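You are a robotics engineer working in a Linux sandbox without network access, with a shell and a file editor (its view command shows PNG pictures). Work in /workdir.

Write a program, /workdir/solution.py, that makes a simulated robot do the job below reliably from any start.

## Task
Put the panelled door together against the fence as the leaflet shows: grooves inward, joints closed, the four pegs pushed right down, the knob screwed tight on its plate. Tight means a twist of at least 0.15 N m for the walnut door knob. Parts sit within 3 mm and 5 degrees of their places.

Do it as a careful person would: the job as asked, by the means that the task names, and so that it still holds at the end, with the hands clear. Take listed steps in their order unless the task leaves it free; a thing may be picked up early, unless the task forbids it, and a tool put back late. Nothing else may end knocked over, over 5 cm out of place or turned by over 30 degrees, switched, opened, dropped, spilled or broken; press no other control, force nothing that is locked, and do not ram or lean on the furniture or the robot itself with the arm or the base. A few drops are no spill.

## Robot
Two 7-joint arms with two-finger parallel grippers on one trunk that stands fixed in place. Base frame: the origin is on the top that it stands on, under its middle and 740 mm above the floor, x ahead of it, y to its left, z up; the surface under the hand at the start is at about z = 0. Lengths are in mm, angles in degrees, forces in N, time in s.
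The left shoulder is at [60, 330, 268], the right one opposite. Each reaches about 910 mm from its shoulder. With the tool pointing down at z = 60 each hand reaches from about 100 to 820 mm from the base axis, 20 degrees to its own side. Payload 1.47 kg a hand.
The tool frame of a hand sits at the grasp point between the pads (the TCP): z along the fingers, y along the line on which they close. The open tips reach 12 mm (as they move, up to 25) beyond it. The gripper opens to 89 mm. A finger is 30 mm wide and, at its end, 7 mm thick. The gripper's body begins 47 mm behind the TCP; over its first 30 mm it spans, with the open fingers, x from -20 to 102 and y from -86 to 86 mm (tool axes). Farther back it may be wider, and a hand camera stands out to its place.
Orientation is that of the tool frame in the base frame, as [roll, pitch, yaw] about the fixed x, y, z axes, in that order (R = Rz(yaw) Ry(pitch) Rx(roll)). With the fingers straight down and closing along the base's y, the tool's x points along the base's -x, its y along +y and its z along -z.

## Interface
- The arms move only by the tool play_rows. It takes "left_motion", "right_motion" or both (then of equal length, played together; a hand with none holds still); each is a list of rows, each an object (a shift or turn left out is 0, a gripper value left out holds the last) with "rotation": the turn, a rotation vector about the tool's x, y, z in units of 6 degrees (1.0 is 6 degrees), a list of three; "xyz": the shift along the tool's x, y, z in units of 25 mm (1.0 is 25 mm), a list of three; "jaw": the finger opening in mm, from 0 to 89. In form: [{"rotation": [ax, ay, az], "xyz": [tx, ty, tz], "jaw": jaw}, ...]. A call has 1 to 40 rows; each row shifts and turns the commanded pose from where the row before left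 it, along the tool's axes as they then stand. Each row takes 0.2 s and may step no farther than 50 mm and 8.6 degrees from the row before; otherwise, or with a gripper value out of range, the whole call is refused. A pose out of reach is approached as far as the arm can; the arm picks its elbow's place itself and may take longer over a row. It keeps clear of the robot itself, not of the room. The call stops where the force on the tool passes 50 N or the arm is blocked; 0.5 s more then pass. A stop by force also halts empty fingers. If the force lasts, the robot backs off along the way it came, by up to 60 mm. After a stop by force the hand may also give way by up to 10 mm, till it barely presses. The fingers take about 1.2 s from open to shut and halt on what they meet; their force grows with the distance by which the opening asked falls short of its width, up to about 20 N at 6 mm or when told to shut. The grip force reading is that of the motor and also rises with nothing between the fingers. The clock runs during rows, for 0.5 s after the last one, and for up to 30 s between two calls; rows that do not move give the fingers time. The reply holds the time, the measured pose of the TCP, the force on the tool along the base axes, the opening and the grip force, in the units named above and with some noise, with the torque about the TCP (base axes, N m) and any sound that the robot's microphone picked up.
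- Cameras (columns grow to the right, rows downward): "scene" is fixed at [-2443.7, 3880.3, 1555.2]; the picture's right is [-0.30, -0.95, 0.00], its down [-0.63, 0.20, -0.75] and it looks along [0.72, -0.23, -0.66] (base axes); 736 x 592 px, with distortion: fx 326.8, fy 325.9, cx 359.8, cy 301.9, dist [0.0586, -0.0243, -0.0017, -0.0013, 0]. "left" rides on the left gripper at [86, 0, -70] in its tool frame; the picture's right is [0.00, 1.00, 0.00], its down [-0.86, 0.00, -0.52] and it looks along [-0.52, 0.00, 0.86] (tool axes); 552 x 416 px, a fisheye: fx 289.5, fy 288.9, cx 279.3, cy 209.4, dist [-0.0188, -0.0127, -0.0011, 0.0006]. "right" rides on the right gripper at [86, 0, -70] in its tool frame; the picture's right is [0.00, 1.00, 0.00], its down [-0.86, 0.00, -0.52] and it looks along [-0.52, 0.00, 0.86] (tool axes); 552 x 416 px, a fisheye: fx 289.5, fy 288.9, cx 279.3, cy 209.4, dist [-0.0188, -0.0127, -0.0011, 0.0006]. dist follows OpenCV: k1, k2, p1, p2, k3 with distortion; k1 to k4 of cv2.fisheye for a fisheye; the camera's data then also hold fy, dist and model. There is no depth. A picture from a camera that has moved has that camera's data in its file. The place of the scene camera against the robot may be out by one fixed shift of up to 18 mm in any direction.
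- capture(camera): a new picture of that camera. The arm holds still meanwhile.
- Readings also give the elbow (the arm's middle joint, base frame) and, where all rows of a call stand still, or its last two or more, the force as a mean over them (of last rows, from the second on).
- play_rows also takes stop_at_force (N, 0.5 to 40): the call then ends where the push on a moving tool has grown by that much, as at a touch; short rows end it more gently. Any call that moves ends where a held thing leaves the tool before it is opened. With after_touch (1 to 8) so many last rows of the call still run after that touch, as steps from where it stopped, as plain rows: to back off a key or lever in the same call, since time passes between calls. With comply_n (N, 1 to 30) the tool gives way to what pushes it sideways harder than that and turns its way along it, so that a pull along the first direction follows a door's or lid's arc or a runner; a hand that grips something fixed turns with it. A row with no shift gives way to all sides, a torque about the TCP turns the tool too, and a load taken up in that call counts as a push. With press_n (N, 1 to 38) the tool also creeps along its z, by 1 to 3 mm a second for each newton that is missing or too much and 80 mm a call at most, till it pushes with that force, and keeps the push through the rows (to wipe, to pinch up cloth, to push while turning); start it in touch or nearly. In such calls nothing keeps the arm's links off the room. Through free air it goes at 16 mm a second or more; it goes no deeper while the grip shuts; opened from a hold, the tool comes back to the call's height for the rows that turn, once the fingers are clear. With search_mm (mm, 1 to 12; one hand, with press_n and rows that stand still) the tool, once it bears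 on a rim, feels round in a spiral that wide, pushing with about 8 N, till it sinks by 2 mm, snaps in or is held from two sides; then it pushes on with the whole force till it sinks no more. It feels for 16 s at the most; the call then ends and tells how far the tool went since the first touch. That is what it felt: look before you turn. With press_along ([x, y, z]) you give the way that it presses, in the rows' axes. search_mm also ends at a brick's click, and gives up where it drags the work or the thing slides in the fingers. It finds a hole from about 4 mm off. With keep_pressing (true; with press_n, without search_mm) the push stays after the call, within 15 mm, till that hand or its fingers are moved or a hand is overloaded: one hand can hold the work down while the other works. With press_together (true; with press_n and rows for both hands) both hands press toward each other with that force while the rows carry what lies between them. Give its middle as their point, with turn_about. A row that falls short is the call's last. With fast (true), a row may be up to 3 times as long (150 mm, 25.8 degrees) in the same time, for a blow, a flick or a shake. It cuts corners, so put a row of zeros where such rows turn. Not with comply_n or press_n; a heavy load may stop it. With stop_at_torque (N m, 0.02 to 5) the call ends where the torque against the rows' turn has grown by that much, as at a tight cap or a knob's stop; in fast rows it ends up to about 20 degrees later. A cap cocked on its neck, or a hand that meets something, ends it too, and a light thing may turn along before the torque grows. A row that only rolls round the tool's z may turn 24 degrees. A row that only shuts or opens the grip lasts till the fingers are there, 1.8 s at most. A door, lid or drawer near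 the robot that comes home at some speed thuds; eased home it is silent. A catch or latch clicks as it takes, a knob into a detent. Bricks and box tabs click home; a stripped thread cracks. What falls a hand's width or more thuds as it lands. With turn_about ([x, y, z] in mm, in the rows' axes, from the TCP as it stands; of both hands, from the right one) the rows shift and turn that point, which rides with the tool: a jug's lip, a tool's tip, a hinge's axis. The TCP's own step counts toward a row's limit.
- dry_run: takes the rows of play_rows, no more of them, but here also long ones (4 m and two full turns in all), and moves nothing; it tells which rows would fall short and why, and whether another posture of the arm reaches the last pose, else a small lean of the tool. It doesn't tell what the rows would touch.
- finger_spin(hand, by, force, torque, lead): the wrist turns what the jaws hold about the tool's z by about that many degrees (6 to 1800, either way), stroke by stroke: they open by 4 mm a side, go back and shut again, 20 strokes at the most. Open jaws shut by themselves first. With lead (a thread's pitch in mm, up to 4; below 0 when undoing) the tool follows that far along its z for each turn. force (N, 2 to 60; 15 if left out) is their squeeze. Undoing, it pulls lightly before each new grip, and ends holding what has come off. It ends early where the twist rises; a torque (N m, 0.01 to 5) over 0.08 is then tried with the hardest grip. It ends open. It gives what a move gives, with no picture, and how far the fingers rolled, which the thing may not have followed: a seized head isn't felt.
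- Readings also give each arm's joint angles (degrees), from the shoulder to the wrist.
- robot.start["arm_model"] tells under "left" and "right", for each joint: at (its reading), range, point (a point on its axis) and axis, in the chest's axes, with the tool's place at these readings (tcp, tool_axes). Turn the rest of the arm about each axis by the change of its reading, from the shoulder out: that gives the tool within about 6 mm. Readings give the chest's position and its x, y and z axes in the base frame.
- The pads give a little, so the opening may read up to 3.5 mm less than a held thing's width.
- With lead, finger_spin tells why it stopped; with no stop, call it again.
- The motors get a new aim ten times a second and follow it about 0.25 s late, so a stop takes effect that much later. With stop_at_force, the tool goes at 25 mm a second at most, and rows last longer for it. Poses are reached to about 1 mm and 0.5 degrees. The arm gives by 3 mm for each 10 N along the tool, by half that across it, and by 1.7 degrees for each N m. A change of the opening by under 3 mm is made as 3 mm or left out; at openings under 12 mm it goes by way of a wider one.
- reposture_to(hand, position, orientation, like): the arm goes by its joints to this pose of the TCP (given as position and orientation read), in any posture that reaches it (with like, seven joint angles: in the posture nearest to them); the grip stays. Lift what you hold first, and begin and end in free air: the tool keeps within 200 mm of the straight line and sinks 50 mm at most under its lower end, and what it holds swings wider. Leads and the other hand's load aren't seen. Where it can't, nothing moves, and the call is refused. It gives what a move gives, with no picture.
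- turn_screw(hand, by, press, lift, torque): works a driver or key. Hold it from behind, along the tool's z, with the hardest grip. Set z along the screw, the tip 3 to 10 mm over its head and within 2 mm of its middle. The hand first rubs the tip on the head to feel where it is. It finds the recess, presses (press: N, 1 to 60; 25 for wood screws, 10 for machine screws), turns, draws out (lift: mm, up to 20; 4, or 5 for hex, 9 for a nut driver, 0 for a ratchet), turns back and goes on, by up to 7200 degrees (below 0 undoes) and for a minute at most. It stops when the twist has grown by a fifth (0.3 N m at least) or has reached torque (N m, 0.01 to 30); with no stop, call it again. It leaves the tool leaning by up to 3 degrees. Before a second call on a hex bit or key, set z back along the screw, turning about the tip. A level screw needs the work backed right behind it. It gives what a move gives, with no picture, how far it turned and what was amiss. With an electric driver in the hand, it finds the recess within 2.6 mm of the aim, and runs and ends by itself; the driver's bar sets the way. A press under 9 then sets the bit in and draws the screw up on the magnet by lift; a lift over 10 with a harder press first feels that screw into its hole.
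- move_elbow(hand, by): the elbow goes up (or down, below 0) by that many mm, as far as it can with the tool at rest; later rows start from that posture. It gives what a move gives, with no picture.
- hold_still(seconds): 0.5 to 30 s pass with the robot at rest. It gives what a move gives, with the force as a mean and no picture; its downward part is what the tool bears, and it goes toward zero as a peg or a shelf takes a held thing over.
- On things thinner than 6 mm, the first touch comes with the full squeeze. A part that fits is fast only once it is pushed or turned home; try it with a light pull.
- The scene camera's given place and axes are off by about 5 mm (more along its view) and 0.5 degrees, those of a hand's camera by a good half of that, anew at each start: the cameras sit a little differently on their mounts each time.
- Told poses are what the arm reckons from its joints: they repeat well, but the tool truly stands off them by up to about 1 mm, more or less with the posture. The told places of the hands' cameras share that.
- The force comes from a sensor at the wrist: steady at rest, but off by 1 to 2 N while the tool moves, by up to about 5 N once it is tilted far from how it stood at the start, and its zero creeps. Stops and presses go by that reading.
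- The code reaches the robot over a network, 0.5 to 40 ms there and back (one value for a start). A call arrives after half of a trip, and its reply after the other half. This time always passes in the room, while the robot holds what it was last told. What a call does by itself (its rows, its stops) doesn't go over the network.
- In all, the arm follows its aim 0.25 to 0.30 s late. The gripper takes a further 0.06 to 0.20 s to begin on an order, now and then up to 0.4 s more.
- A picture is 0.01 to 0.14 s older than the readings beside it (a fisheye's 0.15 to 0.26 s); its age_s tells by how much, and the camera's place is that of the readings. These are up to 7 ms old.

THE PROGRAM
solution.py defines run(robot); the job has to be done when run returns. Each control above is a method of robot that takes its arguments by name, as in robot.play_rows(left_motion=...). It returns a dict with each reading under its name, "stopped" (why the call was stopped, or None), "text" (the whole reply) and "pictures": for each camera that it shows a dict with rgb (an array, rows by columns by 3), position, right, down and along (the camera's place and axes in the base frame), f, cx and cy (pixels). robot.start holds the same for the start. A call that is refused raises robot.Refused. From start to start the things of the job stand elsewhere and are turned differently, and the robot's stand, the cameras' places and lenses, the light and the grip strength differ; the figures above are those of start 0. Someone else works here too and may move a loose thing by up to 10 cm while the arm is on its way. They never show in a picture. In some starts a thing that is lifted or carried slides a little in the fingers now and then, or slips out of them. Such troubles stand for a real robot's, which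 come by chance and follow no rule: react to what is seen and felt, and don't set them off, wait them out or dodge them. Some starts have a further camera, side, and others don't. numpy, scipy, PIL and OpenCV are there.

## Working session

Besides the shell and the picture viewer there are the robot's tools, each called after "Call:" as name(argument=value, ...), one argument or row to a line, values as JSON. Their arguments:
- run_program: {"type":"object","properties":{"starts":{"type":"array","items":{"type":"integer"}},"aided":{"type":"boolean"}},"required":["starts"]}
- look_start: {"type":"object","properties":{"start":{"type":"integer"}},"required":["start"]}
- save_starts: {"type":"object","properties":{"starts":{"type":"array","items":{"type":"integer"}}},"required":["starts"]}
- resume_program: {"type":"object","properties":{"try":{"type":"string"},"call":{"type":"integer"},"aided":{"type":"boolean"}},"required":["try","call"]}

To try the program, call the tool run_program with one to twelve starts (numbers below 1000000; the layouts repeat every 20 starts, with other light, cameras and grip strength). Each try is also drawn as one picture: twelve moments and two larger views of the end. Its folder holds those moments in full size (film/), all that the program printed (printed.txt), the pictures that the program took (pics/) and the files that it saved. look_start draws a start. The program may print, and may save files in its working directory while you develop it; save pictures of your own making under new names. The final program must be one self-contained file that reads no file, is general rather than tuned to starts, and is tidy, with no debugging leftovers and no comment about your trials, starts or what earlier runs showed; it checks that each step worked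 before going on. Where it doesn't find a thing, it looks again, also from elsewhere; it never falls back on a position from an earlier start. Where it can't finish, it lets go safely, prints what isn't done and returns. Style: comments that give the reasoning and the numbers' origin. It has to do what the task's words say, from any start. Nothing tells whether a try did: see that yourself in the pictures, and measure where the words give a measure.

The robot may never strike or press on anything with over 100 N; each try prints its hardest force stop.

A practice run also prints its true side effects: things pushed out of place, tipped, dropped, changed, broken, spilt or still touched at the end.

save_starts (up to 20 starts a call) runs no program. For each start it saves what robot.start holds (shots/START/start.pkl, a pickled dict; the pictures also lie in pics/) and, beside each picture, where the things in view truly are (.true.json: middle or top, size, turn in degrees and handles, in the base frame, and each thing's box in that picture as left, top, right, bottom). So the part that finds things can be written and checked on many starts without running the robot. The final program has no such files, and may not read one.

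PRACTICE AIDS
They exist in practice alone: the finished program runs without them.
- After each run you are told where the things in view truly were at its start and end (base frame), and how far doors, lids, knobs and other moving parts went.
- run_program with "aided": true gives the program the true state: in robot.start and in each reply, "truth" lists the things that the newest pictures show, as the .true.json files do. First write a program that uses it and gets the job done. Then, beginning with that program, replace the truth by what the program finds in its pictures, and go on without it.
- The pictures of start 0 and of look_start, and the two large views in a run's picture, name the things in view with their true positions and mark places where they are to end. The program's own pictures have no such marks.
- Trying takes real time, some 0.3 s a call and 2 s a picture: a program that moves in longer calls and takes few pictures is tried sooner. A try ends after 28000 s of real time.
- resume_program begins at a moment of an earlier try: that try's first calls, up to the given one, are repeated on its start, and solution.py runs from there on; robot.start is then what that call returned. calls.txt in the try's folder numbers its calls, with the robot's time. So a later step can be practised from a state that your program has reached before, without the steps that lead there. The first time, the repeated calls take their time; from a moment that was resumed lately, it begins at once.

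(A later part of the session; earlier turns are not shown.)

```bash
cd /workdir; cat src/e_bench.py
```

```text
# --------------------------------------------------------------------------
# The bench: what is known of the table, and how to look at it and get about on it
# --------------------------------------------------------------------------

HOVER = 50.0  # fingertips this high clear all parts, the pegs in their block (42) included
OVERVIEW_Z, PARKED_Z = 320.0, 430.0  # both over the leaflet
# Viewpoints [x, y, yaw] in the fence's axes that between them see every corner.
OVERVIEW = {"right": [(-50, -440, 190), (-30, -440, 280), (-50, 0, 180), (-120, -140, 100)],
            "left": [(-50, 290, 180), (-20, 340, 70)]}
PARTS = {"hinge stile": 1, "knob stile": 1, "end rail": 2, "narrow rail": 2, "panel": 3,
         "peg": 4, "plate": 1, "knob": 1}
FORMS = {"peg": ["peg (lying)", "peg"], "knob": ["knob (lying)", "knob"]}  # as they show from above


class Bench:
    def __init__(self, robot):
        self.robot = robot
        self.arms = self.right, self.left = Arm(robot, "right"), Arm(robot, "left")
        self.fixed, self.built, self.loose = {}, [], []
        self.clutter = self.table = self.working = None
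        self.held = self.carrying = None  # the thing in the fingers, and the grip once it is lifted
        self.calibrated = False
        self.failed = []  # (arm, pose) where something went wrong

    @property
    def things(self):
        return [*self.fixed.values(), *self.built, *self.loose]

    @property
    def fence(self):
        return self.fixed["fence"].pose

    def loose_ones(self, kind):
        return [thing for thing in self.loose if thing.part == kind]

    def room(self, margin, without=None):
        return Room(self.clutter, [thing for thing in self.things if thing is not without], margin)

    # ---- getting about

    @staticmethod
    def station(arm, outward, z):
        """A pose 340 mm from the shoulder, turned by `outward` degrees to the arm's own side."""
        bearing = outward * np.sign(arm.shoulder[1])
        return arm.unwound(hand_pose(compose([*arm.shoulder[:2], bearing], [340, 0, 180]), z))

    def fly(self, arm, pose, jaw=None):
        """A straight move above everything on the table."""
        if arm.move(pose, jaw=jaw, rest=2):
            raise Retry("the arm was stopped in the air")

    def rise(self, arm):
        if arm.pose[2] < OVERVIEW_Z - 5:
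            self.travel(arm, self.station(arm, -15, OVERVIEW_Z))

    def park(self, arm):
        self.rise(arm)
        self.fly(arm, self.station(arm, 15, PARKED_Z))

    def get_up(self):
        for arm in self.arms:
            self.fly(arm, raised(arm.pose, OVERVIEW_Z - arm.pose[2]))
        self.park(self.left)

    def use(self, arm):
        """One arm works at a time; the other waits high up on its own side."""
        if self.working is not arm:
            if self.working:
                self.park(self.working)
            self.working = arm

    def by_turn(self):
        """Both arms, the one at work first."""
        return sorted(self.arms, key=lambda arm: arm is not self.working)

    def routes(self, arm, goal):
        """Ways to the goal, the low and short ones first: a thing that slips should not fall far."""
        start, shoulder = arm.pose, arm.shoulder[:2]
        levels = [(raised(start, z - start[2]), raised(goal, z - goal[2]))
                  for z in min(start[2], goal[2]) + np.array([0, 20, 65, 150, 270])]
        for a, b in levels:
            yield [a, b, goal]
            for radius in (380, 310, 480):
                # Draw in (or out) along the line from the shoulder, swing round there, and go on.
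                c, d = (np.array([*(shoulder + radius * unit(p[:2] - shoulder)), *p[2:]]) for p in (a, b))
                middle = (c + d) / 2
                middle[:2] = shoulder + radius * unit(middle[:2] - shoulder)
                yield from ([a, middle, b, goal], [a, c, middle, d, b, goal])
        # Round the leaflet, by any point at which the hand can turn.
        points = sorted(lattice(np.arange(200, 601, 80), np.arange(-560, 561, 80)),
                        key=lambda point: apart(point, start) + apart(point, goal))
        for (a, b), point in itertools.product(levels[:3], points[:50]):
            yield [a, np.array([*point, *a[2:]]), np.array([*point, *b[2:]]), b, goal]

    def travel(self, arm, goal, jaw=None):
        """Takes the hand, and what it holds, to the goal clear of everything."""
        self.use(arm)
        if arm.pose[2] > OVERVIEW_Z + 5:
            self.fly(arm, self.station(arm, -15, OVERVIEW_Z))
        goal = arm.unwound(goal)
        points = hand_points(arm.read("opening") if jaw is None else jaw)
        if self.held:
            points = np.vstack([points, (self.held.to_base(self.held.underside) - arm.pose[:3]) @ hand_axes(arm.pose)])
        slack = 7 if arm.reaches(arm.pose, 7) else 15  # a stop may have left it at the very edge
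        for margin in (6, 0):
            room = self.room(margin, self.held)
            for route in self.routes(arm, goal) if room.passes(points, [goal]) else ():
                path = between(route)  # the first leg is upright, so only its end can meet anything
                if all(arm.reaches(pose, slack) for pose in path[::2]) and room.passes(points, path):
                    return self.follow(arm, route, jaw=jaw, rest=2)
        raise Retry("no clear way for the hand")

    def follow(self, arm, route, **options):
        """Moves, and keeps account of where the held thing goes."""
        before = arm.pose
        stopped = arm.move(*route, **options)
        if self.held:
            self.held.pose = compose(arm.pose[[0, 1, 3]], relative(before[[0, 1, 3]], self.held.pose))
            self.held.z += arm.pose[2] - before[2]
        if stopped and "left the tool" in stopped:
            raise Slip(f"the {self.held.kind} has slipped out" if self.held else stopped)
        if stopped and not options.get("touch"):
            raise Retry(f"the move was stopped: {stopped}")
        return stopped

    def promising(self, arm, pose):
        """Whether the arm reaches the pose, and has not run into trouble there before."""
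        return arm.reaches(pose) and not any(
            arm is hand and np.abs(pose - failed)[[0, 1, 3]].max() < 8 for hand, failed in self.failed)

    def reachable(self, poses, opening, arms, without=None):
        """The (arm, pose) pairs, of these poses, at which a hand can be and has room."""
        room, points = self.room(3, without), hand_points(opening)
        for arm, pose in itertools.product(arms, poses):
            if self.promising(arm, arm.unwound(pose)) and room.passes(points, [pose]):
                yield arm, arm.unwound(pose)

    # ---- looking

    def survey(self):
        """Finds all things anew, from more places for as long as one is missing."""
        views, earlier, missing = [], self.loose, ["fence"]
        for attempt, shift in enumerate(([0, 0, 0], [-50, 60, -40], [-30, -50, 40])):
            views += self.overview(np.array(shift))
            if "fence" not in self.fixed:
                continue
            survey = Survey(views)
            self.identify(survey)
            if self.calibrated:
                if attempt:
                    self.find_askew(survey, earlier)
                self.find_fallen(survey)
            missing = ([kind for kind in PARTS if self.lacking(kind) > 0]
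                       + [kind for kind in ("peg block", "plate stand") if kind not in self.fixed])
            if not missing:
                return survey
        raise GiveUp("cannot find: " + ", ".join(missing))

    def overview(self, shift):
        def view_from(arm, flat):
            self.use(arm)
            self.rise(arm)
            pose = hand_pose(flat, OVERVIEW_Z)
            roll = arm.roll(pose)
            pose[3] += roll - np.clip(roll, 5 - ROLL_RANGE, ROLL_RANGE - 5)
            self.fly(arm, pose, OPEN)
            return arm.look()

        # The first view, of the middle of the table, shows the fence; the others go by it.
        views = [view_from(self.right, shift + [400, -170, 180])]
        if "fence" not in self.fixed:
            self.fixed.update((t.kind, t) for t in Survey(views).find("fence", 1, [], range(-12, 13, 2)))
        if "fence" in self.fixed:
            for arm in self.arms:
                views += [view_from(arm, compose(self.fence, shift + flat)) for flat in OVERVIEW[arm.side]]
        return views

    def lacking(self, kind):
        return PARTS[kind] - [thing.part for thing in self.built + self.loose].count(kind)

    def confirmed(self, views, things, others=(), cameras=()):
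        """Those of the things whose rims show where they should, with their poses corrected."""
        before = [thing.pose.copy() for thing in things]
        shares = refine(views, [*things, *others], [*self.things, *things], (6, 4, 3, 2), cameras) if things else []
        for thing, pose, share in zip(things, before, shares):
            if share <= 0.6:
                thing.pose[:] = pose
        return [thing for thing, share in zip(things, shares) if share > 0.6]

    def identify(self, survey):
        """Brings the list of things up to date, as far as they lie the right way up."""
        # What was known is looked for at its last place first: there it may touch its neighbours.
        shifted = [n for n, part in enumerate(self.built) if part.is_board and survey.misses(part)]
        views, kept = survey.views, min(shifted, default=len(self.built))
        earlier, self.built, self.loose = self.loose + self.built[kept:], self.built[:kept], []
        self.loose = self.confirmed(views, [thing for thing in earlier if thing.part != "peg" and thing.z != ASKEW])

        # Large outlines first, because the smaller ones would also fit into them.
        if "leaflet" not in self.fixed:
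            self.fixed.update((t.kind, t) for t in survey.find_leaflet(self.fixed["fence"]))
        found = survey.find("hinge stile", self.lacking("hinge stile") + self.lacking("knob stile"), self.things)
        for kind in ("end rail", "narrow rail", "panel"):
            found += survey.find(kind, self.lacking(kind), self.things + found)
        for kind in ("peg block", "plate stand"):
            if kind not in self.fixed:
                self.fixed.update((kind, t) for t in survey.find(kind, 1, self.things + found, range(-45, 45, 3)))
        if self.calibrated:
            found = self.confirmed(views, found)
        else:
            found += survey.find("knob", self.lacking("knob"), self.things + found)
            anchors = [thing for thing in self.fixed.values() if thing.kind != "leaflet"]
            found = self.confirmed(views, found, anchors, [arm.camera_error for arm in self.arms])
        for thing in found:
            thing = self.tell_stile(views, thing) if thing.kind == "hinge stile" else thing
            if self.lacking(thing.kind):
                self.loose.append(thing)

        if "plate stand" in self.fixed and self.lacking("plate"):
            self.loose += self.confirmed(views, [Thing("plate", self.fixed["plate stand"].pose, 10.0)])
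        pegs = [thing for thing in earlier if thing.kind == "peg"]
        if "peg block" in self.fixed:
            pegs += [Thing("peg", compose(self.fixed["peg block"].pose, [*seat, 0]), 4.0) for seat in PEG_SEATS]
        for peg in pegs:
            known = any(thing.kind == "peg" and apart(thing.pose, peg.pose) < 8 for thing in self.things)
            if self.lacking("peg") and not known and self.shows_peg(views, peg):
                self.loose.append(peg)
        self.clutter = survey.clutter(self.things)

    def find_askew(self, survey, earlier):
        """Looks for boards that have fallen on something. What they cover is hard to make
        out, and is taken to be where it was unless the table shows there."""
        kinds = [kind for kind in PARTS if Thing(kind, [0, 0, 0]).is_board]
        for thing in earlier:
            if (thing.is_board and thing.z != ASKEW and self.lacking(thing.kind) and sum(map(self.lacking, kinds)) > 1
                    and not survey.misses(thing) and all(apart(thing.pose, t.pose) > 25 for t in self.things)):
                self.loose.append(thing)
        for kind in kinds:
            self.loose += itertools.islice(survey.strays([kind], self.things, self.table), self.lacking(kind))
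        self.clutter = survey.clutter(self.things)

    def find_fallen(self, survey):
        """Looks closely at the twelve likeliest places for each small thing that is missing."""
        for kind in ("plate", "knob", "peg"):
            strays = itertools.islice(survey.strays(FORMS.get(kind, [kind]), self.things, self.table), 12)
            while self.lacking(kind) and (stray := next(strays, None)):
                found = self.look_down(stray, FORMS[kind]) if kind in FORMS else self.confirmed(survey.views, [stray])
                self.loose += [thing for thing in found if thing.kind != "peg" or self.shows_peg(survey.views, thing)]
        self.clutter = survey.clutter(self.things)

    def look_down(self, thing, forms):
        """Makes out a peg or the knob, and which way up it is, with a camera straight above it.
        Returns a list of it, or an empty one."""
        yaws = sorted(range(0, 360, 30), key=lambda yaw: abs(wrap(yaw - self.working.pose[3])))
        flats = [compose([*thing.pose[:2], yaw], [CAMERA_MOUNT[0], 0, 0]) for yaw in yaws]
        for z in (150, OVERVIEW_Z):
            for arm, pose in self.reachable([hand_pose(flat, z) for flat in flats], OPEN, self.by_turn()):
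                self.travel(arm, pose)
                view, near = arm.look(), np.linalg.norm(GRID - thing.pose[:2], axis=-1) < 25
                for found in Survey([view]).strays(forms, [t for t in self.things if t is not thing], near):
                    if found.kind == "knob" and self.shows_thread(view, found):
                        found.become("knob (upturned)")
                    return [found]
                return []
        return []

    @staticmethod
    def shows_thread(view, knob):
        """The hole in the knob's foot is half as bright as the wood round it."""
        middle, around = (view.colours(knob.to_base(lattice(spaced(-r, r, 1), spaced(-r, r, 1), [27])))[:, 0]
                          for r in (3, 7))
        return np.percentile(middle, 15) < 0.75 * np.median(around)

    def looks_like(self, views, stuff, thing, points):
        """How much points on a thing look like that stuff, over all views that show them."""
        values = np.array([view.likeness(STUFF[stuff], thing.to_base(points)) for view in views])
        return float(np.nansum(values) / max(np.isfinite(values).sum(), 1))

    @staticmethod
    def shows_peg(views, peg):
        """A standing peg is brown, and darker (red under 80) than the wood behind it (over 130)."""
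        colours = np.vstack([view.colours(peg.to_base(lattice([0], [0], spaced(24, 36, 2)))) for view in views])
        red, _, blue = colours[np.isfinite(colours[:, 0])].T
        return np.sum((red < 105) & (red > blue)) >= 0.5 * len(red)

    def tell_stile(self, views, stile):
        """The peg holes lie toward the groove, and the hinges on the far side of the hinge stile.
        Bare cherry scores over 0.8, and hinges under 0.3."""
        holes = np.array([(x, y + 1, THICK) for x, y in PEG_HOLES])
        if self.looks_like(views, "cherry", stile, holes) > self.looks_like(views, "cherry", stile, holes * [1, -1, 1]):
            stile.pose[2] += 180
        hinges = lattice([-80, -70, -60, 60, 70, 80], [-12.5], [THICK])
        return Thing("knob stile", stile.pose) if self.looks_like(views, "cherry", stile, hinges) > 0.55 else stile

    def calibrate(self, survey):
        """Notes where there is table ahead of the shoulders. Close views with the
        hand turned three ways then tell a camera's shift from its tilt."""
        low, views = [thing for thing in self.things if thing.kind != "leaflet"], list(survey.views)
        table = (survey.see_through(0) > 0.5) | (height_map(low, 14) > 0)
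        self.table = cv2.erode(np.uint8(table & (GRID[..., 0] > self.right.shoulder[0])), blob(6))
        for arm, anchor in ((self.left, self.fixed["peg block"].pose - [35, 0, 0]),
                            (self.right, compose(self.fence, [-110, 0, 0]))):
            for roll in (-110, 0, 110):
                pose = hand_pose([*anchor[:2], arm.bearing(anchor) + 180 - roll], 130)
                for _, pose in self.reachable([pose], OPEN, [arm]):
                    self.travel(arm, pose)
                    views.append(arm.look())
        fitted = [thing for thing in low if thing.kind not in ("peg", "plate")]
        refine(views, fitted, self.things, (4, 3, 2), [arm.camera_error for arm in self.arms])
        self.calibrated = True

    def measure(self, arm, thing, others=()):
        """Takes a picture and corrects the thing's pose, and the others' if they show.
        If the thing is not made out, looks again from higher up."""
        if thing.kind != thing.part:  # a fallen thing has no sharp rims
            for found in self.look_down(thing, [thing.kind]):
                turn = wrap(found.pose[2] - thing.pose[2], 180 if thing.part == "peg" else 360)
                thing.pose[:] = *found.pose[:2], thing.pose[2] + turn * (not thing.round)
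                return None
        for higher in (0, 30) if thing.kind == thing.part else ():
            if higher:
                self.follow(arm, [raised(arm.pose, higher)], rest=2)
            view, free = arm.look(), [thing, *others]
            for reaches in ((7, 4, 3), (24, 12, 6, 3, 3)):
                before = [each.pose.copy() for each in free]
                shares = refine([view], free, self.things + [thing] * (thing not in self.things), reaches) if free else []
                for each, pose, share in list(zip(free, before, shares)):
                    if share < 0.6:
                        each.pose[:] = pose
                    else:
                        free.remove(each)
            if thing not in free:
                return view
        raise Retry(f"the {thing.kind} is not where it was")
```

```bash
cd /workdir; cat src/f_handling.py
```

```text
# --------------------------------------------------------------------------
# Handling: picking up, laying down, dragging and pushing
# --------------------------------------------------------------------------

# How a kind is held: the width between the pads, the height of the fingertips over
# its foot, and how far off its middle it may be taken without tipping in the fingers.
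Hold = namedtuple("Hold", "width tips offsets")
HOLDS = {"hinge stile": Hold(36, 3, (0, 25, -25, 50, -50)), "knob stile": Hold(36, 3, (0, 25, -25, 50, -50)),
         "end rail": Hold(36, 3, (0, 18, -18, 35, -35)), "narrow rail": Hold(26, 3, (0, 18, -18, 35, -35)),
         "panel": Hold(55, 2.5, (0, 18, -18, 35, -35)), "knob": Hold(28, 10, (0,)),
         "plate": Hold(26, 0.7, (0,)), "peg": Hold(8, 24, (0,)),
         "peg (lying)": Hold(8, 1.5, (0, 10, -10, 20, -20)), "peg (crosswise)": Hold(38, 1.5, range(-14, 15, 2)),
         "knob (lying)": Hold(28, 5, (7,)), "knob (upturned)": Hold(28, 2, (0,))}
# A fallen thing is taken at `offset` with a `lean`, turned by `angle`, and stood with its point
# `foot` on the table. The hand may lean 55 degrees one way and 35 the other before its
# wrist or its camera comes down. A lying knob rests on its two rims, 69 degrees from upright.
Righting = namedtuple("Righting", "offset lean angle foot result")
RIGHTING = {"peg (lying)": Righting(1, 55, 90, (-19, 0, 4), "peg"),
            "knob (lying)": Righting(1.5, 40, 69, (-11, 0, 8.5), "knob"),
            "knob (upturned)": Righting(-11, 55, 90, (-14, 0, 8), "knob (lying)")}
# The hand is `offset` along the thing, turned by `turn` against it, and leans by `lean`
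# about the line on which it closes.
Grip = namedtuple("Grip", "arm offset turn lean", defaults=[0])
CLEARANCE = 10.0  # the fingers come down this much wider than the thing
LIFT = 32.0  # over the highest loose thing, the knob stile's stud


def grip_pose(thing, grip, hold=None):
    hold = hold or HOLDS[thing.kind]
    flat = compose(thing.pose, [grip.offset, 0, grip.turn])
    return grip.arm.unwound(tips_at(flat, thing.z + hold.tips, hold.width, (0, grip.lean)))


def hovering(pose, opening):
    return raised(pose, max(HOVER + tip_depth(opening) - pose[2], 25))


class Handling(Bench):
    def serves(self, grip, thing, room):
        pose, width = grip_pose(thing, grip), HOLDS[thing.kind].width
        return (self.promising(grip.arm, pose) and grip.arm.reaches(hovering(pose, width))
                and room.passes(hand_points(width + CLEARANCE), [pose]))

    def grips(self, thing, room, leans=(0,)):
        choices = itertools.product(self.arms, HOLDS[thing.kind].offsets, range(0, 360, 30 if thing.round else 180), leans)
        return [grip for grip in itertools.starmap(Grip, choices) if self.serves(grip, thing, room)]

    def spots(self, thing, room, near, keep_off, yaws=(0, 180, 90, 270, 45, 135, 225, 315)):
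        """Free places for the thing, the least way from the poses `near` first."""
        places = lattice(np.arange(-330, 61, 30), np.arange(-570, 571, 30), [0])
        places = [compose(self.fence, place) for place in places]
        places = [place for place in places if all(apart(place, arm.shoulder) > 280 for arm in self.arms)]
        places.sort(key=lambda place: sum(apart(place, pose) for pose in near))
        for place, yaw in itertools.product(places, yaws):
            spot = thing.at(place + [0, 0, yaw])
            if room.takes(spot) and not (keep_off and keep_off.heights(spot.to_base(spot.underside), 12).any()):
                yield spot

    def plan(self, thing, goals, keep_off=None):
        """The next move toward one of the goals: (grip, where to), or None if no grip is
        to be had. Without goals, any place will do that is off the area `keep_off`."""
        for margin, spacing in ((5, 22), (1, 22), (1, 12)):
            room = self.room(margin, thing)
            # The knob is too tall for its foot to be dragged; near a shoulder a leaning hand takes it.
            leans = (0, 12, -12, 24, -24) if thing.kind == "knob" else (0,)
            here = self.grips(thing, room, leans)
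            there = {goal: self.grips(goal, room) for goal in goals}
            direct = [(grip, goal) for grip in here for goal in goals if grip in there[goal]]
            if direct:
                return min(direct, key=lambda way: self.effort(thing, *way))
            onward = {grip for grips in there.values() for grip in grips}
            if here and (onward or not goals) and (margin == 1 or not goals):
                near = [thing.pose] + [goal.pose for goal in goals[:1]]
                for spot in self.spots(thing, self.room(spacing, thing), near, keep_off):
                    grips = self.grips(spot, room, leans)
                    common = [grip for grip in here if grip in grips]
                    if common and (not goals or onward.intersection(grips)):
                        return min(((grip, spot) for grip in common), key=lambda way: self.effort(thing, *way))
        return None

    def effort(self, thing, grip, goal):
        """Prefers a grip at the middle, the arm already at work, and little turning."""
        rolls = [abs(grip.arm.roll(grip_pose(each, grip))) for each in (thing, goal)]
        turning = abs(grip_pose(thing, grip)[3] - grip_pose(goal, grip)[3])
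        return 4 * abs(grip.offset) + 4 * abs(grip.lean) + 60 * (grip.arm is not self.working) + 0.5 * max(rolls) + 0.3 * turning

    def fetch(self, thing, goals, keep_off=None):
        """Gets the thing into a hand that can take it to one of the goals, by way of the
        table where one grip does not serve for both ends. Returns (grip, goal)."""
        for _ in range(5):
            way = self.plan(thing, goals, keep_off)
            if way is None:
                self.drag(thing)
                continue
            grip, goal = self.take(thing, way[0]), way[1]
            if goal in goals or not goals:
                return grip, goal
            self.lay(thing, grip, goal)
        raise Retry(f"cannot get hold of the {thing.kind}")

    def bring(self, thing, goals, keep_off=None):
        self.lay(thing, *self.fetch(thing, goals, keep_off))

    def seize(self, thing, grip, hold=None, wider=CLEARANCE):
        """Comes down round the thing from above it and shuts."""
        arm, hold = grip.arm, hold or HOLDS[thing.kind]
        pose = grip_pose(thing, grip, hold)
        above = hovering(pose, hold.width)
        if np.abs(above - arm.pose).max() > 4 or arm.jaw != hold.width + wider:
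            self.travel(arm, above, hold.width + wider)
        if arm.move(raised(pose, 25), pose, step=5, touch=8):
            raise Retry(f"the fingers came down on something at the {thing.kind}")
        arm.set_jaw(0)
        self.check_hold(arm, thing, hold)
        # The pads centre the thing and turn it with them; only its lengthwise place is its own.
        along = relative(arm.measured()[[0, 1, 3]], thing.pose)[0]
        missed = along - relative(pose[[0, 1, 3]], thing.pose)[0]
        thing.pose, self.held = compose(arm.pose[[0, 1, 3]], [along, 0, -grip.turn]), thing
        return grip if thing.round else grip._replace(offset=grip.offset - missed * math.cos(math.radians(grip.turn)))

    def check_hold(self, arm, thing, hold=None):
        width = (hold or HOLDS[thing.kind]).width
        if not width - 4.5 < arm.read("opening") < width + 2:  # the pads give by up to 3.5 mm
            raise Retry(f"the {thing.kind} is not in the fingers")

    def take(self, thing, grip):
        arm, hold = grip.arm, HOLDS[thing.kind]
        self.travel(arm, hovering(grip_pose(thing, grip), hold.width), hold.width + CLEARANCE)
        self.measure(arm, thing)
        grip = self.carrying = self.seize(thing, grip)
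        self.follow(arm, [raised(arm.pose, LIFT)], step=16)
        self.check_hold(arm, thing)
        return grip

    def lay(self, thing, grip, goal):
        arm, pose = grip.arm, grip_pose(goal, grip)
        self.travel(arm, raised(pose, LIFT))
        self.check_hold(arm, thing)
        self.follow(arm, [raised(pose, -0.3)], step=5, touch=10)
        if arm.measured()[2] > pose[2] + 10:
            raise Retry(f"something is in the way of the {thing.kind}")
        thing.z = goal.z
        self.release(arm)
        self.measure(arm, thing)

    def release(self, arm, wider=CLEARANCE):
        """Opens a little and goes straight up."""
        self.held = self.carrying = None
        opening = arm.set_jaw(min(arm.read("opening") + 1.5 + wider, OPEN))
        self.follow(arm, [hovering(arm.pose, opening)], step=25, rest=2)

    def let_go(self):
        """Leaves the working hand empty and over the table. What it carries is laid on the
        nearest free spot, or else lowered till it touches: it is never dropped."""
        arm, thing, grip = self.working, self.held, self.carrying
        if grip:
            try:
                self.check_hold(arm, thing)
                room = self.room(1, thing)
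                for spot in self.spots(thing, self.room(22, thing), [thing.pose], Thing("site", self.fence)):
                    if self.serves(grip, spot, room):
                        return self.lay(thing, grip, spot)
            except Retry:
                pass
            if self.held and arm.read("opening") > 3:
                self.follow(arm, [raised(arm.pose, -thing.z)], step=4, touch=5)
        if self.held and thing.z > 1:
            self.loose.remove(thing)  # where it has got to remains to be seen
        if self.held or arm.pose[2] < HOVER + tip_depth(0) - 5:
            self.release(arm, 6)

    @staticmethod
    def pressing(arm, flat, z, roll):
        """The pose that puts the tips of the shut fingers on a point, leaning them toward
        the shoulder as far as the reach demands; None if 35 degrees are not enough."""
        bearing = arm.bearing(flat)
        for lean in range(0, 36, 5):
            pose = hand_pose([*flat[:2], bearing + 180 - roll], z, lean * turn_z(roll - 180)[:2, 1])
            tips = lattice([-15, 15], [-7, 7], [tip_depth(0)]) @ hand_axes(pose).T
            pose[:3] -= tips[tips[:, 2] < tips[:, 2].min() + 0.1].mean(0)
            if arm.reaches(pose, -6) and arm.reaches(raised(pose, LIFT), -6):
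                return pose
        return None

    def drag(self, thing):
        """Draws a thing that cannot be gripped where it lies (too near a shoulder or a
        neighbour) into the open, with the shut fingers pressing on its top."""
        tight, wide, points = self.room(0, thing), self.room(6, thing), hand_points(0)
        top = thing.z + max(solid.high[2] for solid in thing.solids[:2])
        spot = compose(thing.pose, [22 * (thing.kind == "knob stile"), 0, 0])  # beside the stud
        for length, heading in itertools.product(range(20, 200, 15), range(0, 360, 15)):
            shift = turn_z(heading)[:, 0] * length
            if not all(tight.takes(thing.at(thing.pose + shift * s)) for s in spaced(8 / length, 1, 5 / length)):
                continue
            if not all(self.grips(thing.at(thing.pose + shift * s), wide) for s in (1, 1 - 10 / length)):
                continue
            for arm, roll in itertools.product(sorted(self.arms, key=lambda a: apart(a.shoulder, spot)), (90, -90, 0)):
                start = self.pressing(arm, spot, top, roll)
                path = [] if start is None else between([start, start + [*shift, 0, 0, 0]])
                if path and all(map(arm.reaches, path)) and tight.passes(points, path):
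                    return self.drag_along(arm, thing, start, shift)
        raise Retry(f"the {thing.kind} is hemmed in")

    def drag_along(self, arm, thing, start, shift):
        above, before = raised(start, LIFT), thing.pose.copy()
        # The hand takes its lean on the way in from where it can still stand upright.
        out = compose([*arm.shoulder[:2], arm.bearing(start)], [max(apart(start, arm.shoulder), 250), 0, 0])
        upright = hand_pose([*out[:2], start[3]], HOVER + tip_depth(0))
        self.travel(arm, upright, 0)
        self.follow(arm, [above], rest=2)
        self.measure(arm, thing)
        start = start + [*(thing.pose - before)[:2], 0, 0, 0, 0]
        # 2.5 mm past the touch, the arm's give makes about 8 N.
        if arm.move(raised(start, -2.5), step=4, touch=20):
            raise Retry(f"the fingers came down on something at the {thing.kind}")
        arm.move(arm.pose + [*shift, 0, 0, 0], step=8, touch=20)
        thing.pose[:2] += (arm.pose - start)[:2]
        self.follow(arm, [raised(arm.pose, LIFT), upright], rest=2)
        self.measure(arm, thing)

    def sweep(self, board):
        """Pushes a board off what it has fallen on, by the clearest way into the open. The fingers
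        pass 2 mm over the flat boards, so they lose touch with it as soon as it lies flat too."""
        wide, tight, ways = self.room(10, board), self.room(3, board), []
        lengths, outline = np.arange(30, 300, 10), board.to_base(board.underside)
        for side in (90, 270, 0, 180):
            shifted = outline + lengths[:, None, None] * turn_z(board.pose[2] + side)[:, 0]
            blocked = np.minimum(wide.heights[cells_at(shifted)] / THICK, 10).mean(1)
            ways += zip(np.cumsum(10 + 50 * blocked) + 3000 * blocked + (side % 180 == 0), [side] * len(lengths), lengths)
        for (_, side, length), arm, turn in itertools.product(sorted(ways), self.by_turn(), (0, 180)):
            # The fingers' edges push, wide apart on a side. They come down 20 mm short, as its place is rough.
            spread, back = (60, board.underside[:, 1].max()) if side % 180 else (8, board.underside[:, 0].max())
            start, end = (arm.unwound(hand_pose(compose(board.pose + [0, 0, side], [s - back - 15, 0, turn]),
                                                THICK + 2 + tip_depth(spread))) for s in (-20, length))
            if (self.promising(arm, start) and self.promising(arm, end)
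                    and tight.passes(hand_points(spread), between([start, end]))):
                self.travel(arm, hovering(start, spread), spread)
                if not arm.move(start, step=5, touch=6):
                    arm.move(end, step=5, touch=10)
                return self.follow(arm, [raised(arm.pose, 45)], rest=2)
        raise Retry(f"no hand can push the {board.kind} down")

    def righting_places(self, thing, way):
        """An arm, a spot to take the thing from and one to stand it on. Both are in line with the arm, and
        the thing points away from it: then the wrist alone does the turning. Nearer than 425 mm, the
        wrist would come up against the arm's base as it leans back."""
        wide, room = self.room(30, thing), self.room(5, thing)
        points = np.vstack([hand_points(HOLDS[thing.kind].width + CLEARANCE), WRIST])
        for spot in self.spots(thing, wide, [thing.pose], Thing("site", self.fence), yaws=[0]):
            for arm, nearer in itertools.product(self.by_turn(), (0, 50, 100, 150)):
                spot.pose[2] = arm.bearing(spot.pose) + 180
                stand = thing.at(compose(spot.pose, [nearer, 0, 0]))
                poses = [grip_pose(at, Grip(arm, way.offset, 0, lean))
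                         for at, lean in ((spot, 0), (spot, way.lean), (stand, way.lean - way.angle))]
                if (apart(spot.pose, arm.shoulder) > 425 and wide.takes(stand)
                        and all(self.promising(arm, pose) for pose in poses) and room.passes(points, poses)):
                    return arm, spot, stand
        raise Retry(f"no room to stand the {thing.part} up")

    def stand_up(self, thing):
        if thing.kind == "peg (lying)" and not self.grips(thing, self.room(1, thing)):
            thing.become("peg (crosswise)", 90)  # along a wall, it can only be taken by its ends
            self.bring(thing, [], Thing("site", self.fence))
            thing.become("peg (lying)", -90)
        way, hold = RIGHTING[thing.kind], HOLDS[thing.kind]._replace(tips=0.4)
        arm, spot, stand = self.righting_places(thing, way)
        self.bring(thing, [spot])
        if abs(wrap(thing.pose[2] - spot.pose[2])) > 20:
            raise Retry(f"the {thing.part} has rolled")
        grip = Grip(arm, way.offset, 0, way.lean)
        self.travel(arm, hovering(grip_pose(thing, grip._replace(lean=0), hold), hold.width), hold.width + CLEARANCE)
        self.follow(arm, [hovering(grip_pose(thing, grip, hold), hold.width)], rest=2)
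        self.seize(thing, grip, hold)
        foot, end = (thing.to_base(way.foot) - arm.pose[:3]) @ hand_axes(arm.pose), arm.pose - [0, 0, 0, 0, 0, way.angle]
        end[:3] = stand.origin - hand_axes(end) @ foot
        self.follow(arm, [raised(arm.pose, 45), raised(end, 30), raised(end, 10)], step=16, rest=2)
        self.check_hold(arm, thing)
        self.follow(arm, [raised(end, -3)], step=1.2, touch=3)
        self.release(arm)
        thing.pose, thing.z = stand.pose, 0.0
        thing.become(way.result)
        self.follow(arm, [hand_pose(arm.pose[[0, 1, 3]], 100)], rest=2)

    def upright_ones(self, kind):
        """The loose things of a kind that stand. Fallen ones are stood up first: at once
        if they can be gripped, otherwise when their neighbours have gone."""
        for thing in self.loose_ones(kind):
            while thing.kind != kind and (self.grips(thing, self.room(1, thing))
                                          or all(other.kind != kind for other in self.loose)):
                self.stand_up(thing)
        return [thing for thing in self.loose if thing.kind == kind]

    def push(self, contact, distance, force, spread):
        """Pushes from the point `contact` ([x, y, heading]) on for `distance` mm, or till the force
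        is reached, and returns how far it got. The edges of the fingers, `spread` apart, are upright
        and keep the thing square; where there is no room for that, the back of a finger does it."""
        for turn, opening, depth in ((180, spread, 15), (0, spread, 15), (90, 0, 9), (270, 0, 9)):
            start, end = (hand_pose(compose(contact, [s - depth, 0, turn]), 3 + tip_depth(opening))
                          for s in (-5, distance))
            for arm in self.by_turn():
                start, end = arm.unwound(start), arm.unwound(end)
                if arm.reaches(start) and arm.reaches(end) and self.clear_of_tall(opening, end):
                    self.travel(arm, hovering(start, opening), opening)
                    if arm.move(start, step=5, touch=8):
                        raise Retry("the fingers came down on something")
                    arm.move(end, step=1.5, touch=force, rest=2)
                    short = relative(contact, end)[0] - relative(contact, arm.measured())[0]
                    self.follow(arm, [start, hovering(start, opening)], step=25, rest=2)
                    return distance - short
        raise Retry("no hand can push there")

    def clear_of_tall(self, opening, pose):
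        leaflet = [thing for thing in self.things if thing.kind == "leaflet"]
        return Room(self.clutter, leaflet, 2).passes(hand_points(opening), [pose])
```

```bash
cd /workdir; cat src/g_door.py
```

```text
# --------------------------------------------------------------------------
# The door, in the leaflet's order
# --------------------------------------------------------------------------

# Places in the fence's axes. They follow from the parts' sizes: stiles 36 wide, rails
# 108 between the shoulders, and three equal openings of 46 between the rails.
PLACES = [("hinge stile", (-18, 0, 90)), ("end rail", (-90, 113, 180)), ("panel", (-90, 72, 0)),
          ("narrow rail", (-90, 36, 0)), ("panel", (-90, 0, 0)), ("narrow rail", (-90, -36, 0)),
          ("panel", (-90, -72, 0)), ("end rail", (-90, -113, 0)), ("knob stile", (-162, 0, -90))]
# The hole farthest from the block comes first, while there is a choice of pegs to reach it with.
PEGS = [(stile, hole) for stile in (0, 8) for hole in PEG_HOLES]
STEPS = [kind for kind, _ in PLACES] + ["peg"] * len(PEGS) + ["plate", "knob"]

END_RAILS, KNOB_STILE = (1, 7), 8

# Where each is laid down, from its place: clear of its joint (tenons are 26 long, the fence's
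# arms 30) and with room for a finger beside it, or behind a tenon.
LAID = [(-38, 0), (-34, 0)] + [(-14, -25)] * 5 + [(-34, -22), (-46, 0)]
STILE_SHORT = -18.0  # how far a stile can go in with a finger still in front of it
# A rail is led by its rear tenon, as the panel leaves no room for a finger beside its body.
BY_TENON, TENON_TIP = Hold(24, 3, ()), 79.5
# Where to try a hole, along and across the pads. It takes a thing from 0.8 mm off; the
# pads centre the thing across, so only along them can it be far out.
PECKS = [(0, 0), (1.2, 0), (-1.2, 0), (0.6, 1.1), (-0.6, -1.1), (-0.6, 1.1), (0.6, -1.1),
         (2.5, 0), (-2.5, 0), (3.8, 0), (-3.8, 0)]
PITCH = 1.0  # the knob sank 6.5 mm in six turns
TWIST = 0.22  # N m: the 0.15 asked for, and a margin for the wrist's sensor
ATTEMPTS = 8  # for each step


class Door(Handling):
    def free_end(self, rail):
        """The tip of an end rail's rear tenon, in the fence's axes."""
        return min((relative(self.fence, compose(rail.pose, [x, 0, 0]))[:2] for x in (-TENON_TIP, TENON_TIP)), key=tuple)

    def frame(self, number):
        """The axes in which a part has its place: the fence's, but shifted to the parts that it has
        to meet. Those are measured in the same picture as it is, so that the arm's errors cancel."""
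        if number == 0:
            return self.fence
        if number == KNOB_STILE:
            shift = np.mean([self.free_end(self.built[rail]) for rail in END_RAILS], axis=0) + [90 + TENON_TIP, 0]
        else:
            shift = relative(self.fence, self.built[0].pose)[:2] - PLACES[0][1][:2]
        return compose(self.fence, [*shift, 0])

    def place(self, number, dx=0.0, dy=0.0):
        return compose(self.frame(number), np.add(PLACES[number][1], [dx, dy, 0]))

    def misplacement(self, number, part, period=180):
        """How far the part is from its place, in the fence's axes."""
        dx, dy, turn = relative(self.frame(number), part.pose) - PLACES[number][1]
        return dx, dy, wrap(turn, period)

    def lies_ready(self, number, part):
        """Whether the part is where it gets laid down, or further in, and the right way round."""
        dx, dy, turn = self.misplacement(number, part, 180 if part.kind in ("panel", "narrow rail") else 360)
        return (part.groove_known and abs(turn) < 7
                and LAID[number][0] - 12 < dx < 4 and LAID[number][1] - 12 < dy < 8)

    def choose(self, number):
        """Of equal parts: one on the site, else the nearest one that can be gripped."""
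        site = Thing("site", self.fence)
        return min(self.loose_ones(PLACES[number][0]), key=lambda thing: (
            not self.lies_ready(number, thing), not site.heights(thing.to_base(thing.underside)).any(),
            not self.grips(thing, self.room(1, thing)), apart(thing.pose, self.fence)))

    def make_room(self, part, laid, home):
        """Moves off the site what lies where the part and the fingers round it will be."""
        for thing in list(self.loose):
            outline = thing.to_base(thing.underside)
            if thing is not part and (laid.heights(outline, 40).any() or home.heights(outline, 15).any()):
                self.bring(thing, [], Thing("site", self.fence))

    def find_groove(self, rail):
        """An end rail's groove shows as a dark band, but only from well to the side."""
        darkness = {}
        for side in (1, -1):
            # The camera 140 mm to the side and as high, looking across the rail or along it.
            poses = [hand_pose(compose(compose(rail.pose, [along, 140 * side, 90 * side + turn]), [-86, 0, 180]), 72)
                     for turn in (0, 30, -30, 60, -60) for along in (0, 40, -40)]
            for arm, pose in itertools.islice(self.reachable(poses, OPEN, self.by_turn()), 1):
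                self.travel(arm, pose, OPEN)
                view = self.measure(arm, rail)
                face = rail.to_base(lattice([0], [18 * side], [0]) + lattice(np.arange(-45, 46, 2), [0], [15, 10, 3]))
                red = view.colours(face)[:, 0].reshape(-1, 3)
                seen = np.isfinite(red).all(1) & (cast(self.things, view.eye, face[2::3] - view.eye)[0] > 0.98)
                if seen.sum() > 8:
                    upper, middle, lower = np.median(red[seen], axis=0)
                    darkness[side] = 1 - 2 * middle / (upper + lower)
            if abs(darkness.get(side, 0.1) - 0.1) > 0.07:
                break
        if not darkness:
            raise Retry("cannot see the end rail's sides")
        if darkness.get(1, 0.1) < darkness.get(-1, 0.1):
            rail.pose[2] += 180
        rail.groove_known = True

    def inspect(self, number, part, arms):
        """Measures the part, and those that it has to meet, in one picture from above the joint."""
        middle = relative(self.fence, part.pose)
        poses = [hand_pose(compose(self.fence, [min(middle[0] + 25, -70) + x, middle[1] + y, 180]), 95)
                 for x in (0, 30) for y in (0, 40)]
        others = ([self.built[rail] for rail in END_RAILS] if number == KNOB_STILE
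                  else self.built[:min(number, 2)] or [self.fixed["fence"]])
        for arm, pose in itertools.islice(self.reachable(poses, 60, arms), 1):
            self.travel(arm, pose, 60)
            self.measure(arm, part, others)
            return self.misplacement(number, part)
        raise Retry("no hand can look at the joint")

    def staged(self, number, part, dx, dy):
        """The part as it would lie at (dx, dy) from its place, the same end first as now."""
        pose = self.place(number, dx, dy)
        return part.at([*pose[:2], part.pose[2] + wrap(pose[2] - part.pose[2], 180)])

    def leading_grip(self, number, part):
        """The grip and hold with which the part can be slid all the way to its joint."""
        hold, offset = HOLDS[part.kind], 0.0
        if number in END_RAILS:
            hold, offset = BY_TENON, -math.copysign(TENON_TIP, math.cos(math.radians(part.pose[2] - self.fence[2])))
        ends = [self.staged(number, part, dx, LAID[number][1])
                for dx in (LAID[number][0], STILE_SHORT * ("stile" in part.kind))]
        # Near a shoulder the hand has to lean; past 24 degrees its camera would come down on the door.
        grips = [Grip(arm, offset, turn, lean) for arm in self.arms for turn in (0, 180) for lean in range(-24, 25, 6)]
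        for grip in sorted(grips, key=lambda g: (abs(g.lean), g.arm is not self.working,
                                                 abs(g.arm.roll(grip_pose(part, g))))):
            poses = [grip_pose(end, grip, hold) for end in ends]
            if all(grip.arm.reaches(pose) and self.clear_of_tall(hold.width + 4, pose) for pose in poses):
                return grip, hold
        raise Retry(f"no hand can slide the {part.kind}")

    def glide(self, number, part, grip, hold, dx, dy, force):
        """Slides the held part on the table toward (dx, dy) from its place. Returns the dx reached."""
        goal = raised(grip_pose(self.staged(number, part, dx, dy), grip, hold), -0.3)
        self.follow(grip.arm, [goal], step=2, touch=force, rest=2)
        return dx + relative(self.fence, grip.arm.measured())[0] - relative(self.fence, goal)[0]

    def enter(self, number, part, grip, hold):
        """Leads a stile or an end rail into its joint, which has 2 to 3 mm of play. Where it
        catches, it is drawn back and tried 1 mm aside. Returns whether it went in."""
        rail, (dx, dy, _) = number in END_RAILS, self.misplacement(number, part)
        grip, aside = self.seize(part, grip, hold, 7), 0.0
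        if dy < -5:
            self.glide(number, part, grip, hold, -30, dy / 2, 10)
        for attempt in range(6):
            if attempt or dx < STILE_SHORT:
                self.glide(number, part, grip, hold, -30 if rail else -34, aside, 10)
            free = grip.arm.read("torque")[2]
            dx = self.glide(number, part, grip, hold, *((4, aside, 8) if rail else (STILE_SHORT, aside, 4.5)))
            torque = grip.arm.read("torque")[2] - free  # a stile's caught end makes 0.12 N m at 1 N
            entered = dx > STILE_SHORT - 1.2 and (rail or abs(torque) < 0.12)
            if entered:
                break
            # A tenon meets the groove's solid end at dx = -25.5, and its bottom at -20.5.
            too_far_out = number == 0 or (dx < -22) == rail
            aside -= (1 if too_far_out else -1) * np.sign(PLACES[number][1][1] if rail else round(torque, 1))
        else:
            self.glide(number, part, grip, hold, LAID[number][0], 0, 10)
        part.z = 0.0
        self.release(grip.arm, 3)
        return entered

    def shove(self, part, heading, back, distance, force, spread):
        """Pushes the part on by `distance` at most, at its face `back` mm behind its middle."""
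        contact = compose([*part.pose[:2], self.fence[2] + heading], [-back, 0, 0])
        part.pose[:2] += self.push(contact, distance, force, spread) * turn_z(contact[2])[:2, 0]
        part.pose[2] += wrap(self.fence[2] - part.pose[2], 90)

    def advance(self, number, part):
        """Looks at the part and does the next thing that it needs. False once it is home."""
        grip, hold = self.leading_grip(number, part)
        dx, dy, turn = self.inspect(number, part, [grip.arm, *self.arms])
        if "stile" in part.kind:
            if dx > -1.5 and abs(turn) < 0.6:
                return False
            if number == KNOB_STILE and dx < LAID[number][0] + 3 and self.true_rails():
                self.inspect(number, part, [grip.arm, *self.arms])
            if dx > STILE_SHORT - 1.5 or self.enter(number, part, grip, hold):
                self.shove(part, 0, 18, 6 - self.misplacement(number, part)[0], 12, 70)
        elif number in END_RAILS:
            if dx > -1.2 and abs(dy - TENON_TIP * math.radians(turn)) < 1.2:  # at the rear tenon's tip
                return False
            self.enter(number, part, grip, hold)
        elif dx < -1.5 and dy > -18:
            self.shove(part, 0, 58.5, -dx, 10, 0 if part.kind == "narrow rail" else 30)
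        elif dy < -1.2 or abs(turn) > 1.5:
            if dx < -1.5:
                self.glide(number, part, self.seize(part, grip), hold, 0, dy, 10)
                part.z = 0.0
                self.release(grip.arm, 6)
            self.shove(part, 90, hold.width / 2, -self.misplacement(number, part)[1], 10, 50)
        else:
            return False
        return True

    def true_rails(self):
        """The end rails can swing by 2 degrees in their mortises, 5 mm at the free tenons. If
        these are not as far apart as the knob stile's mortises, sets them anew and says so."""
        left, right = (self.free_end(self.built[rail])[1] - PLACES[rail][1][1] for rail in END_RAILS)
        for rail in END_RAILS if abs(left - right) > 1.8 else ():
            self.settle(rail, self.built[rail])
        return abs(left - right) > 1.8

    def settle(self, number, part):
        if all(self.advance(number, part) for _ in range(5)):
            raise Retry(f"the {part.kind} does not go home")

    def fit(self, number):
        part, laid = self.choose(number), self.place(number, *LAID[number])
        self.make_room(part, part.at(laid), part.at(self.place(number)))
        if not part.groove_known:
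            self.find_groove(part)
        if not self.lies_ready(number, part):
            turns = (0, 180) if part.kind in ("panel", "narrow rail") else (0,)
            self.bring(part, [part.at(laid + [0, 0, turn]) for turn in turns])
        self.settle(number, part)
        self.done(part)

    # ---- pegs, plate and knob

    def seats(self, thing, target, spot, z):
        """The thing as it is to stand at height z on a spot of the target, turned every way."""
        return [thing.at([*target.to_base([*spot, 0])[:2], yaw], z) for yaw in range(0, 360, 30)]

    def hold_over(self, thing, seats):
        grip, goal = self.fetch(thing, seats)
        # From this height the camera sees the thing's foot and its seat, one clear of the other.
        self.travel(grip.arm, raised(grip_pose(goal, grip), 38))
        return grip.arm

    def aim(self, arm, target, spot, z):
        """The pose that stands the held thing on its seat, from a picture that shows both."""
        self.check_hold(arm, self.held)
        self.measure(arm, target, [self.held])
        return arm.pose + [*(self.seats(self.held, target, spot, z)[0].origin - self.held.origin), 0, 0, 0]

    def thread(self, arm, target, spot, z, rim):
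        """Lowers the held thing to height z past a rim at height `rim`. If it lands on the
        rim it is lifted and tried a little aside: to feel round would drag the door along."""
        thing, home = self.held, self.aim(arm, target, spot, z)
        for along, across in PECKS:
            aim = home + [*turn_z(home[3]) @ [along, across, 0], 0, 0, 0]
            self.follow(arm, [raised(aim, rim - z + 12)], step=10, rest=1)
            if not self.follow(arm, [raised(aim, rim - z - 5)], step=1.5, touch=4):
                # 2 mm too deep, the arm's give makes 7 N.
                self.follow(arm, [raised(aim, -2)], step=2, touch=15)
                thing.z = z
                return self.release(arm)
            if thing.z > rim + 1.5:
                # An early touch: it has slid down in the fingers, which also misled the aim.
                thing.z = rim
                self.follow(arm, [raised(arm.pose, 38 + z - rim)], step=10, rest=2)
                home = self.aim(arm, target, spot, z)
            else:
                self.follow(arm, [raised(arm.pose, 12)], step=10)
                self.check_hold(arm, thing)
        raise Retry(f"the {thing.kind} does not go in")

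    def press_top(self, thing, force):
        """Presses on the thing with the shut fingers, and returns how much too high it stands."""
        for arm, pose in itertools.islice(self.reachable([hand_pose([*thing.pose[:2], yaw], thing.top + tip_depth(0))
                                                          for yaw in self.working.pose[3] + np.arange(0, 360, 30)],
                                                         0, self.by_turn(), thing), 1):
            self.travel(arm, raised(pose, 25), 0)
            arm.move(raised(pose, -1 - force / 5), step=2, touch=force, rest=2)
            excess = arm.measured()[2] - pose[2]
            self.follow(arm, [raised(pose, 25)], step=25, rest=2)
            return excess
        raise Retry(f"no hand reaches the {thing.kind}")

    def done(self, thing):
        self.loose.remove(thing)
        self.built.append(thing)

    def peg(self, stile, spot):
        hole, pegs = Thing("hole", compose(stile.pose, [*spot, 0]), THICK), self.upright_ones("peg")
        peg = min(pegs, key=lambda peg: apart(peg.pose, hole.pose))
        if apart(peg.pose, hole.pose) > 5:
            # The one with most grips that also serve at the hole.
            room, seats = self.room(1), self.seats(peg, hole, (0, 0), 0.0)
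            onward = {grip for seat in seats for grip in self.grips(seat, room)}
            peg = max(pegs, key=lambda peg: len(onward.intersection(self.grips(peg, self.room(1, peg)))))
            self.thread(self.hold_over(peg, seats), hole, (0, 0), 0.0, THICK)
        # Right down, it stands on the table. If it does not get there, the joint is not shut.
        peg.z = 0.0
        excess = self.press_top(peg, 25)
        if excess > 2:
            self.square_up()
        if abs(excess) > 2:
            raise Retry("the peg is not right down")
        self.done(peg)

    def plate(self):
        plate, stile = self.loose_ones("plate")[0], self.built[KNOB_STILE]
        if apart(plate.pose, stile.to_base([*STUD, 0])) > 3:
            arm = self.hold_over(plate, self.seats(plate, stile, STUD, THICK))
            self.thread(arm, stile, STUD, THICK, STUD_TOP)
            self.measure(arm, plate, [stile])
        if apart(plate.pose, stile.to_base([*STUD, 0])) > 3:
            raise Retry("the plate is not on the stud")
        self.done(plate)

    def screw(self, arm):
        """Turns the knob between the fingers, and returns whether the twist was reached."""
        self.carrying = None  # on its thread, it would lift the door with it
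        for _ in range(5):
            arm.reading = self.robot.finger_spin(hand=arm.side, by=1800, lead=PITCH, torque=TWIST)
            if arm.reading["stopped"]:
                break
        arm.pose, tight = arm.measured(), "torque" in (arm.reading["stopped"] or "")
        self.release(arm, 0)
        return tight

    def knob(self):
        knob, plate = self.upright_ones("knob")[0], self.built[-1]
        if apart(knob.pose, plate.pose) > 5:
            arm = self.hold_over(knob, self.seats(knob, plate, (0, 0), plate.top))
            for _ in range(2):
                home = self.aim(arm, plate, (0, 0), plate.top)
                self.follow(arm, [raised(home, 20)], step=10, rest=1)
                self.follow(arm, [raised(home, 2)], step=1.2, touch=4)
                if knob.z < STUD_TOP + 2:
                    break
                knob.z = STUD_TOP  # an early touch: it has slid down in the fingers
                self.follow(arm, [raised(arm.pose, 32)], step=10, rest=2)
        for _ in range(3):
            if not self.held:
                grips = self.grips(knob, self.room(1, knob))
                if not grips:
                    break
                arm = self.seize(knob, min(grips, key=lambda grip: self.effort(knob, grip, knob))).arm
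            knob.z = plate.top
            tight, excess = self.screw(arm), self.press_top(knob, 10)
            if excess < -2:
                raise Retry("the knob has come off the stud")
            if tight and excess < 1.5:
                return self.done(knob)
            knob.z += excess
        raise Retry("the knob is not tight")

    def square_up(self):
        """Screwing may have shifted the door: centres it, and closes it up against the fence."""
        stile = self.built[KNOB_STILE]
        for attempt in range(4):
            self.inspect(KNOB_STILE, stile, self.by_turn())
            dx, aside, turn = relative(self.fence, stile.pose) - PLACES[KNOB_STILE][1]
            if attempt and dx > -2.5 and abs(wrap(turn)) < 0.8 and abs(aside) < 2.5:
                return
            if abs(aside) > 2:
                rail = stile.at(compose(self.fence, [-90, aside + math.copysign(113, aside), 0]))
                self.shove(rail, -math.copysign(90, aside), 18, abs(aside), 15, 50)
            self.shove(stile, 0, 18, 6 - dx, 12, 70)
        raise Retry("the door does not lie square against the fence")

    # ---- the whole job

    def step(self):
        number = len(self.built)
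        if number < len(PLACES):
            self.fit(number)
        elif STEPS[number] == "peg":
            stile, hole = PEGS[number - len(PLACES)]
            self.peg(self.built[stile], hole)
        elif STEPS[number] == "plate":
            self.plate()
        else:
            self.knob()

    def build(self):
        self.get_up()
        troubles = Counter()
        while troubles[len(self.built)] < ATTEMPTS:
            try:
                survey = self.survey()
                if not self.calibrated:
                    self.calibrate(survey)
                for board in [thing for thing in self.loose if thing.z == ASKEW][:1]:
                    self.sweep(board)
                    raise Retry(f"the {board.kind} lay askew")
                while len(self.built) < len(STEPS):
                    self.step()
                return self.square_up()
            except Retry as trouble:
                print(f"Looking again: {trouble}.")
                troubles[len(self.built)] += 1
                if not isinstance(trouble, Slip):
                    self.failed.append((self.working, self.working.goal))
                self.clear_hand()
        raise GiveUp("too much went wrong")

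    def clear_hand(self):
        try:
            self.let_go()
        except Retry as trouble:
            print(f"While letting go: {trouble}.")


def run(robot):
    door = Door(robot)
    try:
        door.build()
        print("The door is together.")
    except (GiveUp, Retry, robot.Refused) as trouble:
        print(f"Stopped: {trouble}. Not done: {', '.join(STEPS[len(door.built):] or ['squaring up'])}.")
        door.clear_hand()
    try:
        door.rise(door.working)
    except (Retry, robot.Refused) as trouble:
        print(f"The hand stays low: {trouble}.")
```

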